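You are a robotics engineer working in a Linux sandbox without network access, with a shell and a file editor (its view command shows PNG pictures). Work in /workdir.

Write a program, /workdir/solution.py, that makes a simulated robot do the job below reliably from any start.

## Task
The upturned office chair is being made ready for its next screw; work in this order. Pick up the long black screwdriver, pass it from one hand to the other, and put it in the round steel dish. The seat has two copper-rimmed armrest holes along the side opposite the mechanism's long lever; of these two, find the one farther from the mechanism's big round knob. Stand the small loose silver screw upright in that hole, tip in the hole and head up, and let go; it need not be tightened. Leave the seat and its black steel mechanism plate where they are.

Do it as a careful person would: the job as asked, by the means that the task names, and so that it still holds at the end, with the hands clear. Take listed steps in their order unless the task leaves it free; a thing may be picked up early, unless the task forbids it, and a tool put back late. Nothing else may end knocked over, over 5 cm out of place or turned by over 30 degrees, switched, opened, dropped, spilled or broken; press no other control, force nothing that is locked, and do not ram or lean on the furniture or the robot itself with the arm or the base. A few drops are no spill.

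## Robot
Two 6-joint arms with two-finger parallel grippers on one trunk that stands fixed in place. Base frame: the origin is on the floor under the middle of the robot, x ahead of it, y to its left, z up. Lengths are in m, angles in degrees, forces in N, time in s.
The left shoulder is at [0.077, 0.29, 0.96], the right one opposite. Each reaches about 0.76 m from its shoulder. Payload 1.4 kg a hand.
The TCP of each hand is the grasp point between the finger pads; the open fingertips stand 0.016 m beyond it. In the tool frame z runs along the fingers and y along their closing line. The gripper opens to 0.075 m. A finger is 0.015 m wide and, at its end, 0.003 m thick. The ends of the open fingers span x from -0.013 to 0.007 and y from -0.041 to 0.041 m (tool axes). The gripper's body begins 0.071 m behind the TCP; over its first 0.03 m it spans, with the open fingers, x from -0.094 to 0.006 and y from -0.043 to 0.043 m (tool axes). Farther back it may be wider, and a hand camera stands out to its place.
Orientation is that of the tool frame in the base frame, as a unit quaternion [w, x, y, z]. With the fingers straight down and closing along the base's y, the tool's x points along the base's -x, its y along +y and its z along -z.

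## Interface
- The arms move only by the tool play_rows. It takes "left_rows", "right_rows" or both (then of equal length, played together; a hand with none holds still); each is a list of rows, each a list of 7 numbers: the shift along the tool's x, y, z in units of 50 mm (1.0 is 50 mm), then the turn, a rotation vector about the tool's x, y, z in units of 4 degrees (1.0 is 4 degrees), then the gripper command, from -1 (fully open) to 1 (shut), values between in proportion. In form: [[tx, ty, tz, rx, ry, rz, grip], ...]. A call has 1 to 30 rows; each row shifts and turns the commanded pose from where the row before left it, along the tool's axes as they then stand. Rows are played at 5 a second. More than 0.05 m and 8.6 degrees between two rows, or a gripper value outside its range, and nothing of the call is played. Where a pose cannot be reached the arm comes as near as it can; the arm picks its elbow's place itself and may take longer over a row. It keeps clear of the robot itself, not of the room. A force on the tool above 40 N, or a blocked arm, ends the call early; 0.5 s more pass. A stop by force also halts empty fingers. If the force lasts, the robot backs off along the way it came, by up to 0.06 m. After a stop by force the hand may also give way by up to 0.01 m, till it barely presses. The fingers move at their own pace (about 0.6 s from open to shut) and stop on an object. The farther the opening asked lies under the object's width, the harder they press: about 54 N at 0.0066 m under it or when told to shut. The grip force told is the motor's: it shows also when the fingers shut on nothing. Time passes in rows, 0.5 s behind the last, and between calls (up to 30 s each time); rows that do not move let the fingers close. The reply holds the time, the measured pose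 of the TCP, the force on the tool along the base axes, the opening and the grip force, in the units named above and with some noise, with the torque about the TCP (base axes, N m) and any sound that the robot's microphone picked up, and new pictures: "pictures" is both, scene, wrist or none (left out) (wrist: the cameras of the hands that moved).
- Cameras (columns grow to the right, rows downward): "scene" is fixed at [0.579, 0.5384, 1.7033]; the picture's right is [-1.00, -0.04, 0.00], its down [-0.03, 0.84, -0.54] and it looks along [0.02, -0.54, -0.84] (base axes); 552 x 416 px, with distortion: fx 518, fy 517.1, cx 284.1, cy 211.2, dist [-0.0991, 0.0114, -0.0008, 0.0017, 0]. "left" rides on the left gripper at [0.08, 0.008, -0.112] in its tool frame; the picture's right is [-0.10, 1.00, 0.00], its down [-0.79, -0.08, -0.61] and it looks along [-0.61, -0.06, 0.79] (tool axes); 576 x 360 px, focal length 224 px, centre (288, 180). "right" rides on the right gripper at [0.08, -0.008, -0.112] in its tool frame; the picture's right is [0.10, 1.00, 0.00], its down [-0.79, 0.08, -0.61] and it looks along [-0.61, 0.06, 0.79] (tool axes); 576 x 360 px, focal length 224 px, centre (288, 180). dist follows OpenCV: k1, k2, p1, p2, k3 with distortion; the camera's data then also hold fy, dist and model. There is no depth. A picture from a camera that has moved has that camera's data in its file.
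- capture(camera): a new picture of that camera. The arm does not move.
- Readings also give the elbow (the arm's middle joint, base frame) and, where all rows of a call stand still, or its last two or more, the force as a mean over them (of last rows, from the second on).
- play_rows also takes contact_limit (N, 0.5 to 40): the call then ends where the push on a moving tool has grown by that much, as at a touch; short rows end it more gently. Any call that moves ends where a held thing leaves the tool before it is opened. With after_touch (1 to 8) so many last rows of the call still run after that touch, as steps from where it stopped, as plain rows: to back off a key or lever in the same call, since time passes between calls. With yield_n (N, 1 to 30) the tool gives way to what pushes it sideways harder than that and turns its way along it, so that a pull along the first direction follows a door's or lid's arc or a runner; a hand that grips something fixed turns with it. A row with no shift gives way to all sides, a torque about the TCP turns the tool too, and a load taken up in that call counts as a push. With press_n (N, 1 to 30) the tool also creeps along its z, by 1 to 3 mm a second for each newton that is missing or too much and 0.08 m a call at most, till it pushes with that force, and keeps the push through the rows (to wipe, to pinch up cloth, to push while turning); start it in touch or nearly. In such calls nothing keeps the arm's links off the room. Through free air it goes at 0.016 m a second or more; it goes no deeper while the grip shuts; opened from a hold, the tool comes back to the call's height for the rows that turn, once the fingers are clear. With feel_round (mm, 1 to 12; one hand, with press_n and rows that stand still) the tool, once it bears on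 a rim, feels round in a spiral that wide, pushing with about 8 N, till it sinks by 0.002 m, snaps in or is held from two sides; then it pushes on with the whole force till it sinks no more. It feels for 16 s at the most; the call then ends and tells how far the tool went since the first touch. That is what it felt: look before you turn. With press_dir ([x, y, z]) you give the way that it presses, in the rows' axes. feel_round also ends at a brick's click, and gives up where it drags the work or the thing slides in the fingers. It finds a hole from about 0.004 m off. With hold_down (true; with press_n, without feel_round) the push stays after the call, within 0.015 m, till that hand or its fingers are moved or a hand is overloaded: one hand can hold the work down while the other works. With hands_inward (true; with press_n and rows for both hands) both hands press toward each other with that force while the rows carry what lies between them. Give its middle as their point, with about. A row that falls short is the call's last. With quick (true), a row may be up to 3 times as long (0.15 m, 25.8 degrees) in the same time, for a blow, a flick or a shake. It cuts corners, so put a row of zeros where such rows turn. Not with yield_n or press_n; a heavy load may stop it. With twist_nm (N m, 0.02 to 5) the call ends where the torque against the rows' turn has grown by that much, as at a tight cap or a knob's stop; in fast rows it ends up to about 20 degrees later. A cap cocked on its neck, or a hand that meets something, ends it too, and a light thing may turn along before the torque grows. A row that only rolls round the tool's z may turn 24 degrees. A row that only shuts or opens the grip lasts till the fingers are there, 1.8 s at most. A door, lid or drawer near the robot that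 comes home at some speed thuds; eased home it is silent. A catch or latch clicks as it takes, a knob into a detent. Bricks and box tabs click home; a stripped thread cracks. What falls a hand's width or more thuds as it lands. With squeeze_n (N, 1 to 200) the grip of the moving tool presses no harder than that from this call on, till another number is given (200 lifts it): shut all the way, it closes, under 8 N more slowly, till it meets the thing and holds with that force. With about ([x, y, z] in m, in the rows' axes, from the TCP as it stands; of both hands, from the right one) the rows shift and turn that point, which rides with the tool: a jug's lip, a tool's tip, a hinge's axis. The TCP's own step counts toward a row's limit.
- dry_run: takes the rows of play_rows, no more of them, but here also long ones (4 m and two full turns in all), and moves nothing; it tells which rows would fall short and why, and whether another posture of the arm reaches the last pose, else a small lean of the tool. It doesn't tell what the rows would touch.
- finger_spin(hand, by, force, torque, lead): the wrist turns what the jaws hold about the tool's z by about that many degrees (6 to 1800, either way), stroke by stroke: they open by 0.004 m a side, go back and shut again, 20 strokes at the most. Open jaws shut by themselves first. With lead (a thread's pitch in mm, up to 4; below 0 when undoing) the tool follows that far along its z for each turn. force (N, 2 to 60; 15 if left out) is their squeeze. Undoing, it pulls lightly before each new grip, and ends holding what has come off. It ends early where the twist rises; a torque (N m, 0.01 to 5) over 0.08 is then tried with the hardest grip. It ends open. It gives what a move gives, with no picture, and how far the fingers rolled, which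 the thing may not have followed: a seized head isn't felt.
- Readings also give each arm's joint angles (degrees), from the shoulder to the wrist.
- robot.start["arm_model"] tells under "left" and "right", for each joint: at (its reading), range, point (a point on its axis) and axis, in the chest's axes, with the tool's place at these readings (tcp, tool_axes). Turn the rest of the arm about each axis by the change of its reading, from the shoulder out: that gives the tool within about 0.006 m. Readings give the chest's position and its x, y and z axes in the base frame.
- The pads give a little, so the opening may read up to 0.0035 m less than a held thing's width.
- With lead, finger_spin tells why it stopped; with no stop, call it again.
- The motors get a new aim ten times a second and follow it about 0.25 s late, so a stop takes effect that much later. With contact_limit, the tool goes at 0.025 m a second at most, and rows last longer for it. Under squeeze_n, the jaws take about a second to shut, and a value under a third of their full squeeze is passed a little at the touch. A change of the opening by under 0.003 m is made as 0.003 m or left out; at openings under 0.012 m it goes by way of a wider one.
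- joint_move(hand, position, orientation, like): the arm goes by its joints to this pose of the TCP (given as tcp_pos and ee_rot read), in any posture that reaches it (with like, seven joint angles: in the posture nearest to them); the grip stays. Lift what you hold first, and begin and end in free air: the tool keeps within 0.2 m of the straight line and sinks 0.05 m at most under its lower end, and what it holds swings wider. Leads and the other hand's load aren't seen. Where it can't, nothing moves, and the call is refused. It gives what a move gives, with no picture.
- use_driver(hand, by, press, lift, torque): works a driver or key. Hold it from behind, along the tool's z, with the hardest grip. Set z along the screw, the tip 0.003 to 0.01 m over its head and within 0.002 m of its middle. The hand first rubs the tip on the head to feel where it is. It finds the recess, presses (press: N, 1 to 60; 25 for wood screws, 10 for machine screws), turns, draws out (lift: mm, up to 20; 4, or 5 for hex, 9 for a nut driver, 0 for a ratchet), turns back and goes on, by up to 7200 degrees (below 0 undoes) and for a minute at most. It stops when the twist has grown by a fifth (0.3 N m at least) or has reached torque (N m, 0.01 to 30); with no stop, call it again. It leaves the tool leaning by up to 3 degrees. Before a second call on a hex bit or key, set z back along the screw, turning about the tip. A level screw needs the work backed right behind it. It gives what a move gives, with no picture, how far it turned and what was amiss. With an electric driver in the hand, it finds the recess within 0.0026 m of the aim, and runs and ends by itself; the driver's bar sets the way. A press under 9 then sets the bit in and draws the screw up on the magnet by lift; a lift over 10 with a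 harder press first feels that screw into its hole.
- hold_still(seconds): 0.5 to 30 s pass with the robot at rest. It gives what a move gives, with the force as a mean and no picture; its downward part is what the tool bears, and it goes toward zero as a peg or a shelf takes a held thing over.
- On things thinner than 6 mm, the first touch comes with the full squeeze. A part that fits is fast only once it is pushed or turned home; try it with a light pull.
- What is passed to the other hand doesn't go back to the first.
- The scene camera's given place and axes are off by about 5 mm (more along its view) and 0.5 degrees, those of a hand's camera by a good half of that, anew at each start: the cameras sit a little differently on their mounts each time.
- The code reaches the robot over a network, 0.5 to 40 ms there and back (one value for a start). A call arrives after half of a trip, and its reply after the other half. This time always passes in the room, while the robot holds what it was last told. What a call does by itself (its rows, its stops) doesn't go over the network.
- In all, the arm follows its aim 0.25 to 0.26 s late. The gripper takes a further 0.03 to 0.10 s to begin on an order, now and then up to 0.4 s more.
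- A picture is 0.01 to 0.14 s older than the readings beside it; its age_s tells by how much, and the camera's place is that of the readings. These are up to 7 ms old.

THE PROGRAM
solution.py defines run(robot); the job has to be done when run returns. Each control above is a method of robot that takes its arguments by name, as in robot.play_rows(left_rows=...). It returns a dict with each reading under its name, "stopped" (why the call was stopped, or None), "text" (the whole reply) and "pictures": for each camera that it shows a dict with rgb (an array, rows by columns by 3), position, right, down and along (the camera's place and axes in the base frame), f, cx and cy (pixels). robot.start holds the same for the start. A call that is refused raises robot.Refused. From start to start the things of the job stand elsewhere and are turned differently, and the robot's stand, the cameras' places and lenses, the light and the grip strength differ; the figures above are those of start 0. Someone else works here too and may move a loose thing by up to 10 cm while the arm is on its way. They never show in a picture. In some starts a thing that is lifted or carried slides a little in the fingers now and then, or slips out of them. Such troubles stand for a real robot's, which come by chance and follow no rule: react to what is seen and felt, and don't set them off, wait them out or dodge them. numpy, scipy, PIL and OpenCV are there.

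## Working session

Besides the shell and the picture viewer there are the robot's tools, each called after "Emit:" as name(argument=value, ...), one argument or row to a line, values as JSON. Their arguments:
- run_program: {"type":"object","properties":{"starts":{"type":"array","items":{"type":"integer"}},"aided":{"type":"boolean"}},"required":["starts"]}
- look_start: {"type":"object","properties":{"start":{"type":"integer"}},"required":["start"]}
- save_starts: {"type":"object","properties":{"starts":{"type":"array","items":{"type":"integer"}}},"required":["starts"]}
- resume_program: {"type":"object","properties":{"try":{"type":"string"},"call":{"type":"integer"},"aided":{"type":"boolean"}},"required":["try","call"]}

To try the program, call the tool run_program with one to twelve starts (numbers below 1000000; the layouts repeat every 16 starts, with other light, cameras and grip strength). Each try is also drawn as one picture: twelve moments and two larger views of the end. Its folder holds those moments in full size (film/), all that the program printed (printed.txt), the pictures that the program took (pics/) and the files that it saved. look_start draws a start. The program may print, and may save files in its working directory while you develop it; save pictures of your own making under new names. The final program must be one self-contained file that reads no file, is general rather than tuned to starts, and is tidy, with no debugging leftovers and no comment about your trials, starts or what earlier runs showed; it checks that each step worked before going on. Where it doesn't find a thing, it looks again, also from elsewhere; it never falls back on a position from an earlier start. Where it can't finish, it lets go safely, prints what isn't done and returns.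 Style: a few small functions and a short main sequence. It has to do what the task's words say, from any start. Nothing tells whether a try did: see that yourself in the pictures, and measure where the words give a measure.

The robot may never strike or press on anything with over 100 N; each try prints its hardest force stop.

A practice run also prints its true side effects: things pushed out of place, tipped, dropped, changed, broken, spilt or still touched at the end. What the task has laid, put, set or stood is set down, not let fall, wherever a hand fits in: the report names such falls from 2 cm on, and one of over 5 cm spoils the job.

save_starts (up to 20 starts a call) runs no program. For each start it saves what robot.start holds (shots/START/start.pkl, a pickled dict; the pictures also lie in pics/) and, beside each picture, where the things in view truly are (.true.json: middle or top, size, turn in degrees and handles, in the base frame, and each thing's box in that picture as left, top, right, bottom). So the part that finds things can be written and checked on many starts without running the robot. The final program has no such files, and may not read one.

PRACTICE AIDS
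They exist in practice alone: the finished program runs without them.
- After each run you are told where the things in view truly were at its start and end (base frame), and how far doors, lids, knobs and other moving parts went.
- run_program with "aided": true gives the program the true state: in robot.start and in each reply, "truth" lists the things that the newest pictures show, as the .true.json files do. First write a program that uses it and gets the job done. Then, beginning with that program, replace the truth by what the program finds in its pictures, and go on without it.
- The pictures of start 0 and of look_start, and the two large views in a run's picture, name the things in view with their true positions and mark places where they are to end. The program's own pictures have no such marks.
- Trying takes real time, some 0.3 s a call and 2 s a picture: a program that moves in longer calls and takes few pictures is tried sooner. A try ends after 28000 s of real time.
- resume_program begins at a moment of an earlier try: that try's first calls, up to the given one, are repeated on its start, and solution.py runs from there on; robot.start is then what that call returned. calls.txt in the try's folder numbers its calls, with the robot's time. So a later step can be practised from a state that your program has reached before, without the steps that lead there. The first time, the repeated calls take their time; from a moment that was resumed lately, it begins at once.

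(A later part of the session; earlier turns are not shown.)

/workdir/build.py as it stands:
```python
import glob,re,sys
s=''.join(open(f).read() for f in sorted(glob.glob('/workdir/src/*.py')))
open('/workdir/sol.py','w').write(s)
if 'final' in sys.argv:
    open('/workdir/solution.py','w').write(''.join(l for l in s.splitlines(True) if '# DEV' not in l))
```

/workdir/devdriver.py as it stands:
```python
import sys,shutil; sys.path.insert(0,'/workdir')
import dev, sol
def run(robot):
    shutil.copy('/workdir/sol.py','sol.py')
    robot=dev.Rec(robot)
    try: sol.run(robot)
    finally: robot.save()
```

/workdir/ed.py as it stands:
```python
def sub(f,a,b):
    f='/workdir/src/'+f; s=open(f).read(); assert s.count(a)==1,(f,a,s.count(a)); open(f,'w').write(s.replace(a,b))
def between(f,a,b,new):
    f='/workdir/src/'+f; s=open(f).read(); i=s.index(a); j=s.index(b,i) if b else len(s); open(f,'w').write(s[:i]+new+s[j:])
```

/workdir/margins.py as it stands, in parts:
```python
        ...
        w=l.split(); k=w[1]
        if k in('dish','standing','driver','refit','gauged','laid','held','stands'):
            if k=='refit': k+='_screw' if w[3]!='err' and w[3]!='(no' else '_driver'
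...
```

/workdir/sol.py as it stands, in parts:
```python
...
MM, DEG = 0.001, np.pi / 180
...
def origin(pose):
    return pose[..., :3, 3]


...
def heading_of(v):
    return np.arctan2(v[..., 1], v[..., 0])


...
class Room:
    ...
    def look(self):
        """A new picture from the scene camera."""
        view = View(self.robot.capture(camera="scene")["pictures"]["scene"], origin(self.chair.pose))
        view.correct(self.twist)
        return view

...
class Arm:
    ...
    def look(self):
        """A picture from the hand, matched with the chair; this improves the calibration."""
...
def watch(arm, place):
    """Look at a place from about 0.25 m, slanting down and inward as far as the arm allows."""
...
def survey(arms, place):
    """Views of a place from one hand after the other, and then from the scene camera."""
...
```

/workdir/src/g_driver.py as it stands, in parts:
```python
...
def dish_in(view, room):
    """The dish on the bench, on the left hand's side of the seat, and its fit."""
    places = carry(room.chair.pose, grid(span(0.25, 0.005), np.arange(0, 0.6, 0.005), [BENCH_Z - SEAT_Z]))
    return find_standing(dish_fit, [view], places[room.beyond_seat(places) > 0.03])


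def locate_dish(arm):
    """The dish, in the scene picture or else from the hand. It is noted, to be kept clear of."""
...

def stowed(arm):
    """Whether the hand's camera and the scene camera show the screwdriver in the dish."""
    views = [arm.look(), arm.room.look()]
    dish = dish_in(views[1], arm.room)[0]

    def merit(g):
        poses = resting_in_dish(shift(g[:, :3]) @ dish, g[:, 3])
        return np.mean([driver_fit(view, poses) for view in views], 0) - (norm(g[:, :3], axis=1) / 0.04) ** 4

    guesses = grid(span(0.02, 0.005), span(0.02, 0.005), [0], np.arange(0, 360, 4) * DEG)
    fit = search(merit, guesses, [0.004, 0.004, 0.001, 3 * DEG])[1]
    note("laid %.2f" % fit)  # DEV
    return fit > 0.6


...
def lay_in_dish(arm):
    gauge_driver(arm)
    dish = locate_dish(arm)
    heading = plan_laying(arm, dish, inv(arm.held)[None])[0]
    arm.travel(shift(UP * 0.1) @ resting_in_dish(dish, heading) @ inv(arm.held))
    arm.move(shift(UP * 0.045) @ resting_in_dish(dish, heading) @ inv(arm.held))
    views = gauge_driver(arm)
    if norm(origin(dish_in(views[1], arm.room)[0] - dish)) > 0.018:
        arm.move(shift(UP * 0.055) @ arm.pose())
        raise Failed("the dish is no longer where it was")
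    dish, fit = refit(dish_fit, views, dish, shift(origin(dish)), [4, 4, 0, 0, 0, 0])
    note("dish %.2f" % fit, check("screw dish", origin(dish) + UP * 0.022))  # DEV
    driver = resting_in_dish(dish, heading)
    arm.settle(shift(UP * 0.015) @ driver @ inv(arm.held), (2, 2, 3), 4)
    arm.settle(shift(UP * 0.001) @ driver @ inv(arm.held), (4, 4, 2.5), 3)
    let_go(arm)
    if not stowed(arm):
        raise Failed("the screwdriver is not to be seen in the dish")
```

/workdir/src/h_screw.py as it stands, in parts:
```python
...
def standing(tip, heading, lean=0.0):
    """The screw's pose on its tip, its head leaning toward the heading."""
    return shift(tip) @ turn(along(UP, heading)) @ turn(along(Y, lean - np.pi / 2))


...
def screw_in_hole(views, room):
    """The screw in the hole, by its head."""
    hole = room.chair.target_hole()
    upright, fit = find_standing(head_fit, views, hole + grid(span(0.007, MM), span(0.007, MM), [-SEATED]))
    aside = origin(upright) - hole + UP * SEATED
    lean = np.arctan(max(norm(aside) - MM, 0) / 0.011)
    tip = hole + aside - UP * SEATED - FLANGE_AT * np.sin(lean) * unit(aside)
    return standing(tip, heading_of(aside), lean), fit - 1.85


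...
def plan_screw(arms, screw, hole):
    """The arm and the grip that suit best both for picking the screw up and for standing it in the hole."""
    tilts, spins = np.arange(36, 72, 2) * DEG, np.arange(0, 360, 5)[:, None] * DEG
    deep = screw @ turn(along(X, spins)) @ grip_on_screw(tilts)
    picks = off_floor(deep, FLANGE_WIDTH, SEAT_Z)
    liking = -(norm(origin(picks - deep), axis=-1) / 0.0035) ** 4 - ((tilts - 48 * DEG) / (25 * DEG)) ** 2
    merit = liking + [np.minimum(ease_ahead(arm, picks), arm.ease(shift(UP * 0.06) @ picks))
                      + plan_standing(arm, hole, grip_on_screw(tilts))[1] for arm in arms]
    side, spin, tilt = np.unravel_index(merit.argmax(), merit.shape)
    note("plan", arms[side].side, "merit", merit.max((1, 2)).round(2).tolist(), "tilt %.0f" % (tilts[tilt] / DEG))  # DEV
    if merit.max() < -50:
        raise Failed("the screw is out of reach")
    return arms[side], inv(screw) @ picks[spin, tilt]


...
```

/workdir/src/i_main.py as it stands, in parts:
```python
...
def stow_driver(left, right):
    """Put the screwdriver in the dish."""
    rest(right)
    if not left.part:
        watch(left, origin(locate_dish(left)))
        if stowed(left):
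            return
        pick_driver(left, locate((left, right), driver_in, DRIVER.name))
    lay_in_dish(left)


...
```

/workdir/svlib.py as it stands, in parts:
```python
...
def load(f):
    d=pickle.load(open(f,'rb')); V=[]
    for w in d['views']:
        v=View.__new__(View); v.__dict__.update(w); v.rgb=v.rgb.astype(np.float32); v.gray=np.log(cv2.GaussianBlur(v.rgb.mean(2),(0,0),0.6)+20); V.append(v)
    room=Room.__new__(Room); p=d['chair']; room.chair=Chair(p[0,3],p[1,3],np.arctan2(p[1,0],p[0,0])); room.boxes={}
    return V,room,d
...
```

Emit:
run_program(
  starts=[181,140,164,161],
  aided=true,
)

```text
start 181: the program ran to its end; ended at 286 s after 118 calls; force stops 0; side effects: none; picture: runs/036_start181/film.png
truly, at the start (base frame, m): black screwdriver middle [0.701, -0.18, 0.831], turned -84.0 degrees; screw dish middle [0.752, 0.136, 0.772], turned 179.0 degrees; loose screw middle [0.707, -0.003, 0.83], turned -147.0 degrees; chair seat middle [0.843, -0.23, 0.788], turned -90.0 degrees; chair mechanism middle [0.836, -0.219, 0.84], turned -90.0 degrees; castor socket middle [0.488, -0.166, 1.229], turned to -0.0 degrees (shut 0.0, open 360.0)
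truly, at the end (base frame, m): black screwdriver middle [0.717, 0.142, 0.791], turned -14.0 degrees; screw dish middle [0.752, 0.136, 0.772], turned 179.0 degrees; loose screw middle [0.696, -0.084, 0.825], turned -128.0 degrees; leverless-side knobless-end armrest nut middle [0.649, -0.132, 0.819], turned -90.0 degrees; chair seat middle [0.843, -0.23, 0.788], turned -90.0 degrees; chair mechanism middle [0.836, -0.219, 0.84], turned -90.0 degrees; leverless-side knob-end plate screw middle [0.761, -0.324, 0.824], turned 90.0 degrees; castor socket middle [0.488, -0.166, 1.229], turned to -0.0 degrees (shut 0.0, open 360.0); tilt tension knob middle [0.833, -0.297, 0.912], turned to 720.0 degrees (shut 0.0, open 1800.0)
truly, parts that move: castor socket turns from 0 (shut) to 360 (open) degrees: -0 at the start, -0 to -0 on the way, -0 at the end; tilt tension knob turns from 0 (shut) to 1800 (open) degrees: 720 at the start, 720 to 720 on the way, 720 at the end; tilt housing turns from 0 (shut) to 12 (open) degrees: -0 at the start, -0 to -0 on the way, -0 at the end; tilt lock slides from 0 (shut) to 12 (open) mm: 0 at the start, 0 to 0 on the way, 0 at the end; gas lift slides from 0 (shut) to 100 (open) mm: 70 at the start, 70 to 70 on the way, 70 at the end; castor socket turns from 0 (shut) to 360 (open) degrees: -0 at the start, -0 to -0 on the way, -0 at the end; castor socket turns from 0 (shut) to 360 (open) degrees: -0 at the start, -0 to -0 on the way, -0 at the end; star base turns from 0 (shut) to 360 (open) degrees: 40 at the start, 40 to 40 on the way, 40 at the end
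gave up the screw is out of reach

start 140: the program ran to its end; ended at 987 s after 480 calls; force stops 0; side effects: none; picture: runs/036_start140/film.png
truly, at the start (base frame, m): black screwdriver middle [0.601, -0.23, 0.831], turned -84.0 degrees; screw dish middle [0.657, 0.07, 0.772], turned -5.0 degrees; loose screw middle [0.666, -0.117, 0.83], turned -56.0 degrees; chair seat middle [0.743, -0.28, 0.788], turned -90.0 degrees; chair mechanism middle [0.736, -0.269, 0.84], turned -90.0 degrees; leverless-side knobless-end plate screw middle [0.661, -0.164, 0.824], turned 90.0 degrees
truly, at the end (base frame, m): black screwdriver middle [0.62, 0.083, 0.791], turned -22.0 degrees; screw dish middle [0.657, 0.07, 0.771], turned -5.0 degrees; loose screw middle [0.605, -0.116, 0.825], turned 110.0 degrees; leverless-side knobless-end armrest nut middle [0.549, -0.182, 0.819], turned -90.0 degrees; chair seat middle [0.743, -0.28, 0.788], turned -90.0 degrees; chair mechanism middle [0.736, -0.269, 0.84], turned -90.0 degrees; leverless-side knob-end plate screw middle [0.661, -0.374, 0.824], turned 90.0 degrees; tilt tension knob middle [0.733, -0.347, 0.912], turned to 720.0 degrees (shut 0.0, open 1800.0); tilt housing middle [0.735, -0.288, 0.877], turned to -0.0 degrees (shut 0.0, open 12.0); castor socket middle [0.386, -0.239, 1.228], turned to -0.0 degrees (shut 0.0, open 360.0); leverless-side knobless-end plate screw middle [0.661, -0.164, 0.824], turned 90.0 degrees; cream curtain cloth middle [0.763, 0.45, 0.751], its own corners [[0.501, 0.65, 0.714], [0.494, 0.279, 0.744], [1.019, 0.29, 0.751], [1.043, 0.654, 0.75]], 99% lying open; gas lift middle [0.733, -0.261, 1.113], slid to 0.0696 (shut 0.0, open 0.1); tilt lock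 middle [0.786, -0.262, 0.852], slid to 0.0 (shut 0.0, open 0.012); leatherette sheet middle [0.753, 0.274, 0.75], its own corners [[0.482, 0.45, 0.738], [0.529, 0.082, 0.751], [1.01, 0.092, 0.75], [1.03, 0.47, 0.75]], 100% lying open; star base middle [0.733, -0.261, 1.191], turned to 43.9 degrees (shut 0.0, open 360.0)
truly, parts that move: tilt tension knob turns from 0 (shut) to 1800 (open) degrees: 720 at the start, 720 to 720 on the way, 720 at the end; tilt housing turns from 0 (shut) to 12 (open) degrees: -0 at the start, -0 to -0 on the way, -0 at the end; tilt lock slides from 0 (shut) to 12 (open) mm: 0 at the start, 0 to 0 on the way, 0 at the end; gas lift slides from 0 (shut) to 100 (open) mm: 70 at the start, 69.6 to 70 on the way, 69.6 at the end; star base turns from 0 (shut) to 360 (open) degrees: 40 at the start, 40 to 43.9 on the way, 43.9 at the end; castor socket turns from 0 (shut) to 360 (open) degrees: -0 at the start, -0 to -0 on the way, -0 at the end; height lever turns from 0 (shut) to 7 (open) degrees: -0 at the start, -0 to -0 on the way, -0 at the end; castor socket turns from 0 (shut) to 360 (open) degrees: -0 at the start, -0 to -0 on the way, -0 at the end
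STOP call 454 play_rows stopped in row 1 (left hand): the held thing left the tool; the commanded pose is now the measured one
gave up the screw is out of reach

start 164: the program ran to its end; ended at 221 s after 91 calls; force stops 0; side effects: none; picture: runs/036_start164/film.png
truly, at the start (base frame, m): black screwdriver middle [0.601, -0.08, 0.831], turned -84.0 degrees; screw dish middle [0.636, 0.219, 0.772], turned 1.0 degrees; loose screw middle [0.535, 0.015, 0.83], turned 164.0 degrees; chair seat middle [0.743, -0.13, 0.788], turned -90.0 degrees; chair mechanism middle [0.736, -0.119, 0.84], turned -90.0 degrees; leverless-side knob-end plate screw middle [0.661, -0.224, 0.824], turned 90.0 degrees; castor socket middle [0.388, -0.066, 1.229], turned to -0.0 degrees (shut 0.0, open 360.0); tilt tension knob middle [0.733, -0.197, 0.912], turned to 720.0 degrees (shut 0.0, open 1800.0); tilt housing middle [0.735, -0.138, 0.877], turned to -0.0 degrees (shut 0.0, open 12.0); leverless-side knobless-end plate screw middle [0.661, -0.014, 0.824], turned 90.0 degrees; lever-side knob-end plate screw middle [0.811, -0.224, 0.818], turned -91.0 degrees; tilt lock middle [0.786, -0.112, 0.852], slid to 0.0 (shut 0.0, open 0.012); castor socket middle [0.67, 0.231, 1.229], turned to -0.0 degrees (shut 0.0, open 360.0); gas lift middle [0.733, -0.111, 1.113], slid to 0.07 (shut 0.0, open 0.1)
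truly, at the end (base frame, m): black screwdriver middle [0.601, 0.223, 0.791], turned -9.0 degrees; screw dish middle [0.636, 0.219, 0.772], turned 1.0 degrees; loose screw middle [0.535, 0.015, 0.83], turned 164.0 degrees; leverless-side knobless-end armrest nut middle [0.55, -0.032, 0.819], turned -90.0 degrees; chair seat middle [0.743, -0.13, 0.788], turned -90.0 degrees; chair mechanism middle [0.736, -0.119, 0.84], turned -90.0 degrees; leverless-side knob-end plate screw middle [0.661, -0.224, 0.824], turned 90.0 degrees; leatherette sheet middle [0.753, 0.424, 0.75], its own corners [[0.482, 0.6, 0.738], [0.529, 0.232, 0.751], [1.01, 0.242, 0.75], [1.03, 0.62, 0.75]], 100% lying open; tilt tension knob middle [0.733, -0.197, 0.912], turned to 720.0 degrees (shut 0.0, open 1800.0); cream curtain cloth middle [0.763, 0.6, 0.751], its own corners [[0.501, 0.8, 0.714], [0.494, 0.429, 0.744], [1.019, 0.44, 0.751], [1.043, 0.804, 0.75]], 99% lying open; castor socket middle [0.67, 0.231, 1.229], turned to -0.0 degrees (shut 0.0, open 360.0); tilt housing middle [0.735, -0.138, 0.877], turned to -0.0 degrees (shut 0.0, open 12.0)
truly, parts that move: castor socket turns from 0 (shut) to 360 (open) degrees: -0 at the start, -0 to -0 on the way, -0 at the end; tilt tension knob turns from 0 (shut) to 1800 (open) degrees: 720 at the start, 720 to 720 on the way, 720 at the end; tilt housing turns from 0 (shut) to 12 (open) degrees: -0 at the start, -0 to -0 on the way, -0 at the end; tilt lock slides from 0 (shut) to 12 (open) mm: 0 at the start, 0 to 0 on the way, 0 at the end; castor socket turns from 0 (shut) to 360 (open) degrees: -0 at the start, -0 to -0 on the way, -0 at the end; gas lift slides from 0 (shut) to 100 (open) mm: 70 at the start, 70 to 70 on the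 way, 70 at the end; castor socket turns from 0 (shut) to 360 (open) degrees: -0 at the start, -0 to -0 on the way, -0 at the end; star base turns from 0 (shut) to 360 (open) degrees: 40 at the start, 40 to 40 on the way, 40 at the end
gave up the screwdriver was not found

start 161: the program ran to its end; ended at 273 s after 114 calls; force stops 0; side effects: none; picture: runs/036_start161/film.png
truly, at the start (base frame, m): black screwdriver middle [0.651, -0.18, 0.831], turned -84.0 degrees; screw dish middle [0.709, 0.132, 0.772], turned 85.0 degrees; loose screw middle [0.573, -0.111, 0.83], turned 112.0 degrees; chair seat middle [0.793, -0.23, 0.788], turned -90.0 degrees; chair mechanism middle [0.786, -0.219, 0.84], turned -90.0 degrees; castor socket middle [0.438, -0.166, 1.229], turned to -0.0 degrees (shut 0.0, open 360.0)
truly, at the end (base frame, m): black screwdriver middle [0.675, 0.146, 0.791], turned -12.0 degrees; screw dish middle [0.709, 0.132, 0.772], turned 85.0 degrees; loose screw middle [0.633, -0.153, 0.825], turned 156.0 degrees; leverless-side knobless-end armrest nut middle [0.599, -0.132, 0.819], turned -90.0 degrees; chair seat middle [0.793, -0.23, 0.788], turned -90.0 degrees; chair mechanism middle [0.786, -0.219, 0.84], turned -90.0 degrees; leverless-side knob-end plate screw middle [0.711, -0.324, 0.824], turned 90.0 degrees; tilt tension knob middle [0.783, -0.297, 0.912], turned to 720.0 degrees (shut 0.0, open 1800.0); castor socket middle [0.438, -0.166, 1.229], turned to -0.0 degrees (shut 0.0, open 360.0); tilt housing middle [0.785, -0.238, 0.877], turned to -0.0 degrees (shut 0.0, open 12.0); cream curtain cloth middle [0.813, 0.5, 0.751], its own corners [[0.551, 0.7, 0.714], [0.544, 0.329, 0.744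], [1.069, 0.34, 0.751], [1.093, 0.704, 0.75]], 99% lying open; leatherette sheet middle [0.803, 0.324, 0.75], its own corners [[0.532, 0.5, 0.738], [0.579, 0.132, 0.751], [1.06, 0.142, 0.75], [1.08, 0.52, 0.75]], 100% lying open; leverless-side knobless-end plate screw middle [0.711, -0.114, 0.824], turned 90.0 degrees
truly, parts that move: castor socket turns from 0 (shut) to 360 (open) degrees: -0 at the start, -0 to -0 on the way, -0 at the end; tilt tension knob turns from 0 (shut) to 1800 (open) degrees: 720 at the start, 720 to 720 on the way, 720 at the end; tilt housing turns from 0 (shut) to 12 (open) degrees: -0 at the start, -0 to -0 on the way, -0 at the end; tilt lock slides from 0 (shut) to 12 (open) mm: 0 at the start, 0 to 0 on the way, 0 at the end; gas lift slides from 0 (shut) to 100 (open) mm: 70 at the start, 70 to 70 on the way, 70 at the end; castor socket turns from 0 (shut) to 360 (open) degrees: -0 at the start, -0 to -0 on the way, -0 at the end; castor socket turns from 0 (shut) to 360 (open) degrees: -0 at the start, -0 to -0 on the way, -0 at the end; star base turns from 0 (shut) to 360 (open) degrees: 40 at the start, 40 to 40 on the way, 40 at the end
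gave up the screw is out of reach
```

```bash
cd /workdir; for s in 181 164 161 140; do echo == $s; grep -v "standing\|dish\|mount\|taker\|gauged\|over \|handover\|rim" runs/036_start$s/notes.txt | cut -c1-130 | awk '/AGAIN/{f=1} f||/laid|driver/' | head -$([ $s = 140 ] && echo 90 || echo 16); done
```

```text
== 181
[12] driver 0.80 [0.9, 0.85, 0.73] err [ 0.1 -0.5 -0.2] tilt 5
[61] laid 0.78
[61] === AGAIN
[66] laid 0.74
[66] === DROP 0
[73] screw -0.76 1.30 0.01 [59, 45] err [-0.1 -0.8  0.3] tilt 0
[73] plan right merit [-0.89, -0.34] tilt 62
[75] refit 0.92 9 err [ 1.  -0.6  0.3] tilt 0
[77] refit 0.85 8 err [ 0.7 -0.9 -0.9] tilt 0
[82] gripped 0.0117 off [-0.   0.1 -0. ] elbow 62
[90] === RECOVER 0
[97] screw -0.68 -0.15 0.40 [63, 42] err [-0.1  0.4 -0. ] tilt 77
[97] stands 0 lean 77 [37.  52.8  2.7]
[97] plan right merit [-100.88, -100.09] tilt 50
[97] FAILED the screw is out of reach
[104] screw -0.71 -0.12 0.38 [67, 40] err [ 0.5  0.1 -0. ] tilt 77
== 164
[12] driver 0.81 [0.87, 0.85, 0.79] err [ 0.2 -0.1 -0.2] tilt 5
[55] laid 0.85
[55] === AGAIN
[60] laid 0.50
[67] driver -0.24 [0.59, 0.47, 0.4] err [ 138.2 -101.    39.8] tilt 46
[74] driver -0.13 [0.57, 0.63, 0.37] err [ 151.3 -589.7   39.8] tilt 46
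[82] driver -0.11 [0.32, 0.84, 0.42] err [   8.6 -105.4   39.8] tilt 46
[91] driver -0.20 [0.33, 0.35, 0.38] err [  57.1 -275.3   39.8] tilt 46
== 161
[12] driver 0.75 [0.94, 0.73, 0.77] err [-0.2 -1.  -0.2] tilt 5
[56] laid 0.84
[56] === AGAIN
[61] laid 0.82
[61] === DROP 0
[68] screw -0.91 0.96 -0.23 [72, 46] err [ 0.4 -0.2  0.3] tilt 0
[68] plan right merit [-0.28, -0.0] tilt 48
[70] refit 0.99 40 err [-0.5 -0.6  0.3] tilt 0
[73] refit 0.96 35 err [ 0.1 -1.3  0.6] tilt 0
[78] gripped 0.0115 off [-2.   0.2  0. ] elbow 98
[86] === RECOVER 0
[93] screw -0.55 -0.17 0.28 [76, 39] err [-1.2  1.3 -0. ] tilt 77
[93] stands 0 lean 77 [ 26.2 -28.    2.7]
[93] plan left merit [-95.43, -100.07] tilt 66
[93] FAILED the screw is out of reach
[100] screw -0.34 -0.23 0.33 [72, 51] err [-1.   0.9 -0. ] tilt 77
== 140
[12] driver 0.57 [0.85, 0.77, 0.62] err [-2.  -1.4 -0.2] tilt 5
[56] laid 0.78
[56] === AGAIN
[61] laid 0.70
[61] === DROP 0
[68] screw -0.63 1.02 -0.01 [84, 29] err [-0.7 -0.9  0.3] tilt 0
[68] plan right merit [-7.86, -1.18] tilt 52
[71] refit 0.99 25 err [ 0.2 -0.6  0.3] tilt 0
[76] refit 0.98 23 err [ 0.2 -1.   0.4] tilt 0
[84] gripped 0.0115 off [0.7 0.1 1.3] elbow 49
[92] === RECOVER 0
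[99] screw -0.61 -0.27 0.15 [82, 48] err [-0.9  0.6 -0. ] tilt 77
[99] stands 0 lean 77 [25.7 51.2  2.7]
[99] plan right merit [-55.12, -5.15] tilt 44
[101] refit 0.91 47 err [-0.3 -0.1 -0. ] tilt 77
[104] refit 0.69 25 err [ 0.7 -0.5 -0.1] tilt 77
[121] gripped 0.0 off [-0.8 -1.6  1.9] elbow 125
[121] FAILED the right hand missed the screw
[132] screw -0.59 -0.34 0.26 [95, 35] err [-1.6 -0.7 -0. ] tilt 77
[132] stands 0 lean 77 [31.6 49.   2.7]
[132] plan right merit [-100.32, -1.03] tilt 42
[132] right TIGHT [77.4 86.6 77.  69.3 68.7 73.8 82.4 90.8 84.9 77.8 72.3 68.7 67.3 68.  68.  55.1 42.8 31.3 21.1 12.6 -2.5 -1.3  
[135] refit 0.77 46 err [ 0.4  0.1 -0. ] tilt 77
[139] refit 0.84 59 err [-0.5 -0.5 -0.1] tilt 77
[148] gripped 0.0115 off [2.1 0.5 1.1] elbow 56
[150] right TIGHT [ 9.5  3.7  0.1 -0.2  2.7  4.3 12.1 25.3 42.  60.8 80.9 66.4 43.2 21.4 21.4 44.3 66.4 87.5 97.3 88.5 80.8 63.8 3
[153] held 0.55 [ 8.4 -0.9 22.6] [-0.  -1.5  0.4]
[177] in [-3.6 -0.1 -0.1] [-1.8 -0.1 -4.4] [-2.9  0.2 -4.7]
[177] lean 1.2 err [-1.9 -0.6 -0.4] tilt 0
[187] screw 0.94 -0.16 -0.33 [34, 85] err [ 0.4  0.9 -0.2] tilt 0
[187] stands 0 lean 0 [-0.3  0.9 -4.5]
[187] === DROP 1
[194] screw 1.02 -0.21 -0.31 [91, 42] err [ 0.8  0.2 -0.2] tilt 0
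[194] plan right merit [-0.39, -0.01] tilt 50
[196] refit 0.99 32 err [ 0.5 -0.5 -0.2] tilt 0
[199] refit 0.81 32 err [ 0.4 -0.1 -0.4] tilt 0
[208] gripped 0.0115 off [-0.4 -0.8 -0.1] elbow 117
[216] === RECOVER 1
[223] screw -0.24 -0.36 -0.06 [92, 37] err [-2.7 -0.6 -0. ] tilt 77
[232] screw 0.27 -0.21 0.16 [51, 39] err [-16.2  -0.8  -4. ] tilt 77
[232] stands 0 lean 58 [ 3.7  2.4 -4.5]
[232] plan right merit [-101.0, -11.92] tilt 70
[232] right TIGHT [ 74.5  72.5  63.4  57.7  51.8  36.8  22.   14.3   7.4   7.5  10.9  21.3  49.4  72.   72.   61.3  51.   39.8  27
[235] refit 0.93 25 err [-6.6 -0.7 -4. ] tilt 77
[242] refit 0.66 26 err [-6.8 -1.  -4.1] tilt 77
[261] gripped 0.0042 off [1. 1. 4.] elbow 41
[261] FAILED the right hand missed the screw
[264] right TIGHT [-22.5 -21.3 -19.2 -16.  -11.4  -5.4  -4.8  -2.4  10.4  13.5  15.   12.   26.6  41.5  41.5  29.8  20.3  14.4  14
[273] screw -0.28 -0.26 0.01 [74, 29] err [ 1.7  1.  -0. ] tilt 77
[273] stands 0 lean 77 [27.7  9.4  2.7]
[273] plan left merit [-6.4, -100.0] tilt 54
[276] refit 0.84 22 err [ 0.1  1.1 -0. ] tilt 77
[278] refit 0.56 18 err [0.2 0.5 0.1] tilt 77
[297] gripped 0.0 off [-1.7 -3.8  0.3] elbow 42
[297] FAILED the left hand missed the screw
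[309] screw -0.16 -0.35 0.05 [74, 37] err [-1.1 -0.4 -0. ] tilt 77
[309] stands 0 lean 77 [25.9  7.1  2.7]
[309] plan right merit [-100.35, -1.68] tilt 50
[309] right TIGHT [74.6 84.4 78.7 72.7 73.8 80.3 89.8 94.9 89.5 83.9 79.1 76.2 75.3 76.7 76.7 63.7 51.1 39.2 28.2 18.5 10.5  2.5  
[312] refit 0.70 26 err [ 1.4 -0.5 -0. ] tilt 77
[316] refit 0.77 17 err [ 0.8 -1.1  0. ] tilt 77
[322] gripped 0.0115 off [ 1.9 -0.3  0.1] elbow 55
[327] held 0.52 [ 9.7  1.2 21.8] [-0.  -0.  -2.9]
[374] in [-3.  -1.5  1.1] [-4.2 -0.   1.1] [-3.6 -0.4  1.1] [-5.5 -0.5  1.2] [-2.  -0.2 -2.8] [-0.2  0.1 -3.3]
[374] lean 0.4 err [0.5 0.  1. ] tilt 0
[384] screw 1.00 -0.12 -0.24 [31, 96] err [ 0.9 -0.5 -0.2] tilt 0
[384] stands 0 lean 0 [ 0.2 -0.5 -4.5]
[384] === DROP 2
[391] screw 1.04 -0.21 -0.29 [91, 45] err [ 0.7 -0.3 -0.2] tilt 0
[391] plan right merit [-0.39, -0.01] tilt 50
[393] refit 0.95 29 err [-0.3 -0.7 -0.2] tilt 0
[396] refit 0.90 29 err [-0.1 -0.6 -0.1] tilt 0
[403] gripped 0.0115 off [0.8 0.1 0.7] elbow 120
[412] === RECOVER 2
[419] screw -0.68 -0.38 0.44 [89, 40] err [-0.7 -0.1 -0. ] tilt 77
[419] stands 0 lean 77 [40.1 71.9  2.7]
[419] plan left merit [-11.38, -100.06] tilt 68
[421] refit 0.71 52 err [-0.6  1.2 -0. ] tilt 77
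[436] refit 0.80 23 err [-1.   0.4 -0. ] tilt 77
[454] SHORT stopped in row 1 (left hand): the held thing left the tool; the commanded pose is now the measured one []
[455] gripped 0.0 off [1.5 3.  0.4] elbow 25
[455] FAILED the left hand missed the screw
[466] screw -0.65 -0.41 0.47 [87, 40] err [-0.8  0.5 -0. ] tilt 77
[466] stands 0 lean 77 [45.  65.2  2.7]
[466] plan right merit [-100.31, -100.01] tilt 48
[466] FAILED the screw is out of reach
[473] screw -0.64 -0.35 0.52 [101, 39] err [-0.9  0.1 -0. ] tilt 77
[473] stands 0 lean 77 [44.9 64.8  2.7]
[473] plan right merit [-100.31, -100.01] tilt 48
[473] FAILED the screw is out of reach
```

```bash
cd /workdir && cat > t39.py <<'EOF'
import pickle,cv2,numpy as np
ims=[]
for s,i in (164,60),(140,61):
    log,_=pickle.load(open(f'runs/036_start{s}/log.pkl','rb'))
    a=log[i-1][2]['pictures']['left']['rgb'][::-1,::-1]; b=log[i][2]['pictures']['scene']['rgb'][56:,:]
    ims.append(np.hstack([a,b]))
cv2.imwrite('viz/m.png',np.vstack(ims)[:,:,::-1])
EOF
python3 t39.py
```

```text
(no output)
```

View /workdir/viz/m.png

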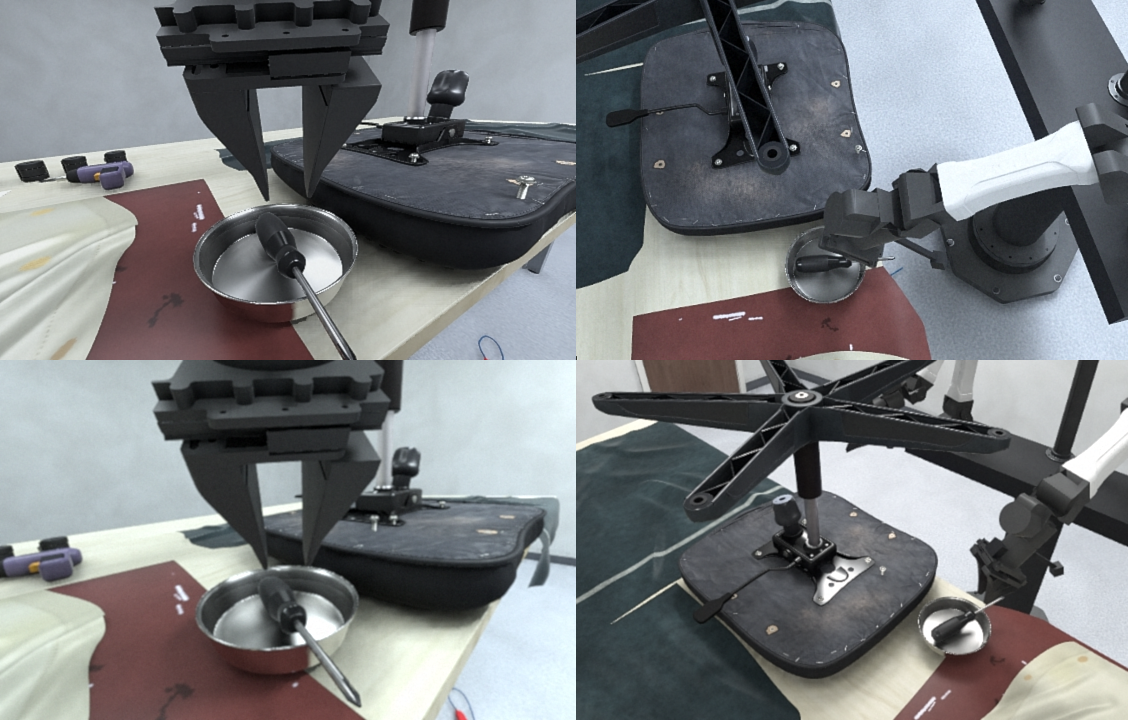

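```bash
cd /workdir && cat > /tmp/e8.py <<'EOF'
from ed import *
sub('g_driver.py','''def stowed(arm):
    """Whether the hand's camera and the scene camera show the screwdriver in the dish."""
    views = [arm.look(), arm.room.look()]
    dish = dish_in(views[1], arm.room)[0]

''','''def stowed(views, dish):
    """Whether the views show the screwdriver in the dish."""
''')
sub('g_driver.py','    if not stowed(arm):','    if not stowed([arm.look(), arm.room.look()], dish):')
sub('i_main.py','''        watch(left, origin(locate_dish(left)))
        if stowed(left):
''','''        dish = locate_dish(left)
        if stowed(survey([left], origin(dish)), dish):
''')
sub('h_screw.py','''    return standing(tip, heading_of(aside), lean), fit - 1.85
''','''    return standing(tip, heading_of(aside), lean), fit - 1.85 - max(lean / (20 * DEG) - 1, 0)
''')
EOF
PYTHONPATH=/workdir python3 /tmp/e8.py && python3 build.py && python3 - <<'EOF'
# where did the star turn in 140?
import pickle,numpy as np
log,_=pickle.load(open('/workdir/runs/036_start140/log.pkl','rb'))
last=None
for i,(n,k,o) in enumerate(log):
    for t in o.get('truth') or []:
        if t['name'] in('star base',):
            v={a:b for a,b in t.items() if a not in('box','name','centre','size')}
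            if v!=last: print(i,v); last=v
for i in range(256,266): print(i,log[i][2].get('right_elbow'),log[i][2].get('right_tcp_pos'))
EOF
```

```text
6 {'handles': [[0.485, -0.228, 1.21]], 'moves': 'turns', 'axis': [0.0, 0.0, 1.0], 'pivot': [0.733, -0.261, 1.139], 'now': 40.0, 'shut_open': [0.0, 360.0]}
265 {'handles': [[0.483, -0.245, 1.21]], 'moves': 'turns', 'axis': [0.0, 0.0, 1.0], 'pivot': [0.733, -0.261, 1.139], 'now': 43.9, 'shut_open': [0.0, 360.0]}
256 [0.3029, -0.23, 1.0849] [0.5766, -0.1648, 0.85]
257 [0.3029, -0.2291, 1.0849] [0.5778, -0.1638, 0.8493]
258 [0.3029, -0.2291, 1.0849] [0.5775, -0.1635, 0.849]
259 [0.3032, -0.229, 1.0841] [0.5774, -0.1633, 0.8443]
260 [0.3038, -0.2288, 1.083] [0.5773, -0.1625, 0.8436]
261 [0.3029, -0.2278, 1.0831] [0.5767, -0.1622, 0.8432]
262 [0.3028, -0.229, 1.0831] [0.5775, -0.1629, 0.8442]
263 [0.303, -0.2299, 1.0841] [0.5807, -0.1673, 0.8458]
264 [0.2972, -0.2302, 1.0951] [0.5714, -0.1659, 0.9146]
265 [0.0429, -0.2931, 1.2209] [0.4318, -0.4522, 0.9611]
```

```bash
cd /workdir && sed -i 's/    if merit.max() < -50:/    if merit.max() < -10:/' src/h_screw.py && python3 build.py && cp devdriver.py solution.py && sed -i "s/        if k=='stands': rows.setdefault('-seenlean'.*/        if k=='stands' and float(w[4])<45 and float(l.rstrip(']').split()[-1].strip('[]'))<-2: rows.setdefault('-seenlean',[]).append((-float(w[4]),d[5:].replace('_start',':')))\n        if k=='screw': m=sorted(map(float,w[2:5])); rows.setdefault('screw',[]).append((m[2],d[5:].replace('_start',':'))); rows.setdefault('screwgap',[]).append((m[2]-m[1],d[5:].replace('_start',':')))/; s/'laid','held','stands'/'laid','held'/; s/in('dish','standing',/in('dish',/" margins.py
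```

```text
(no output)
```

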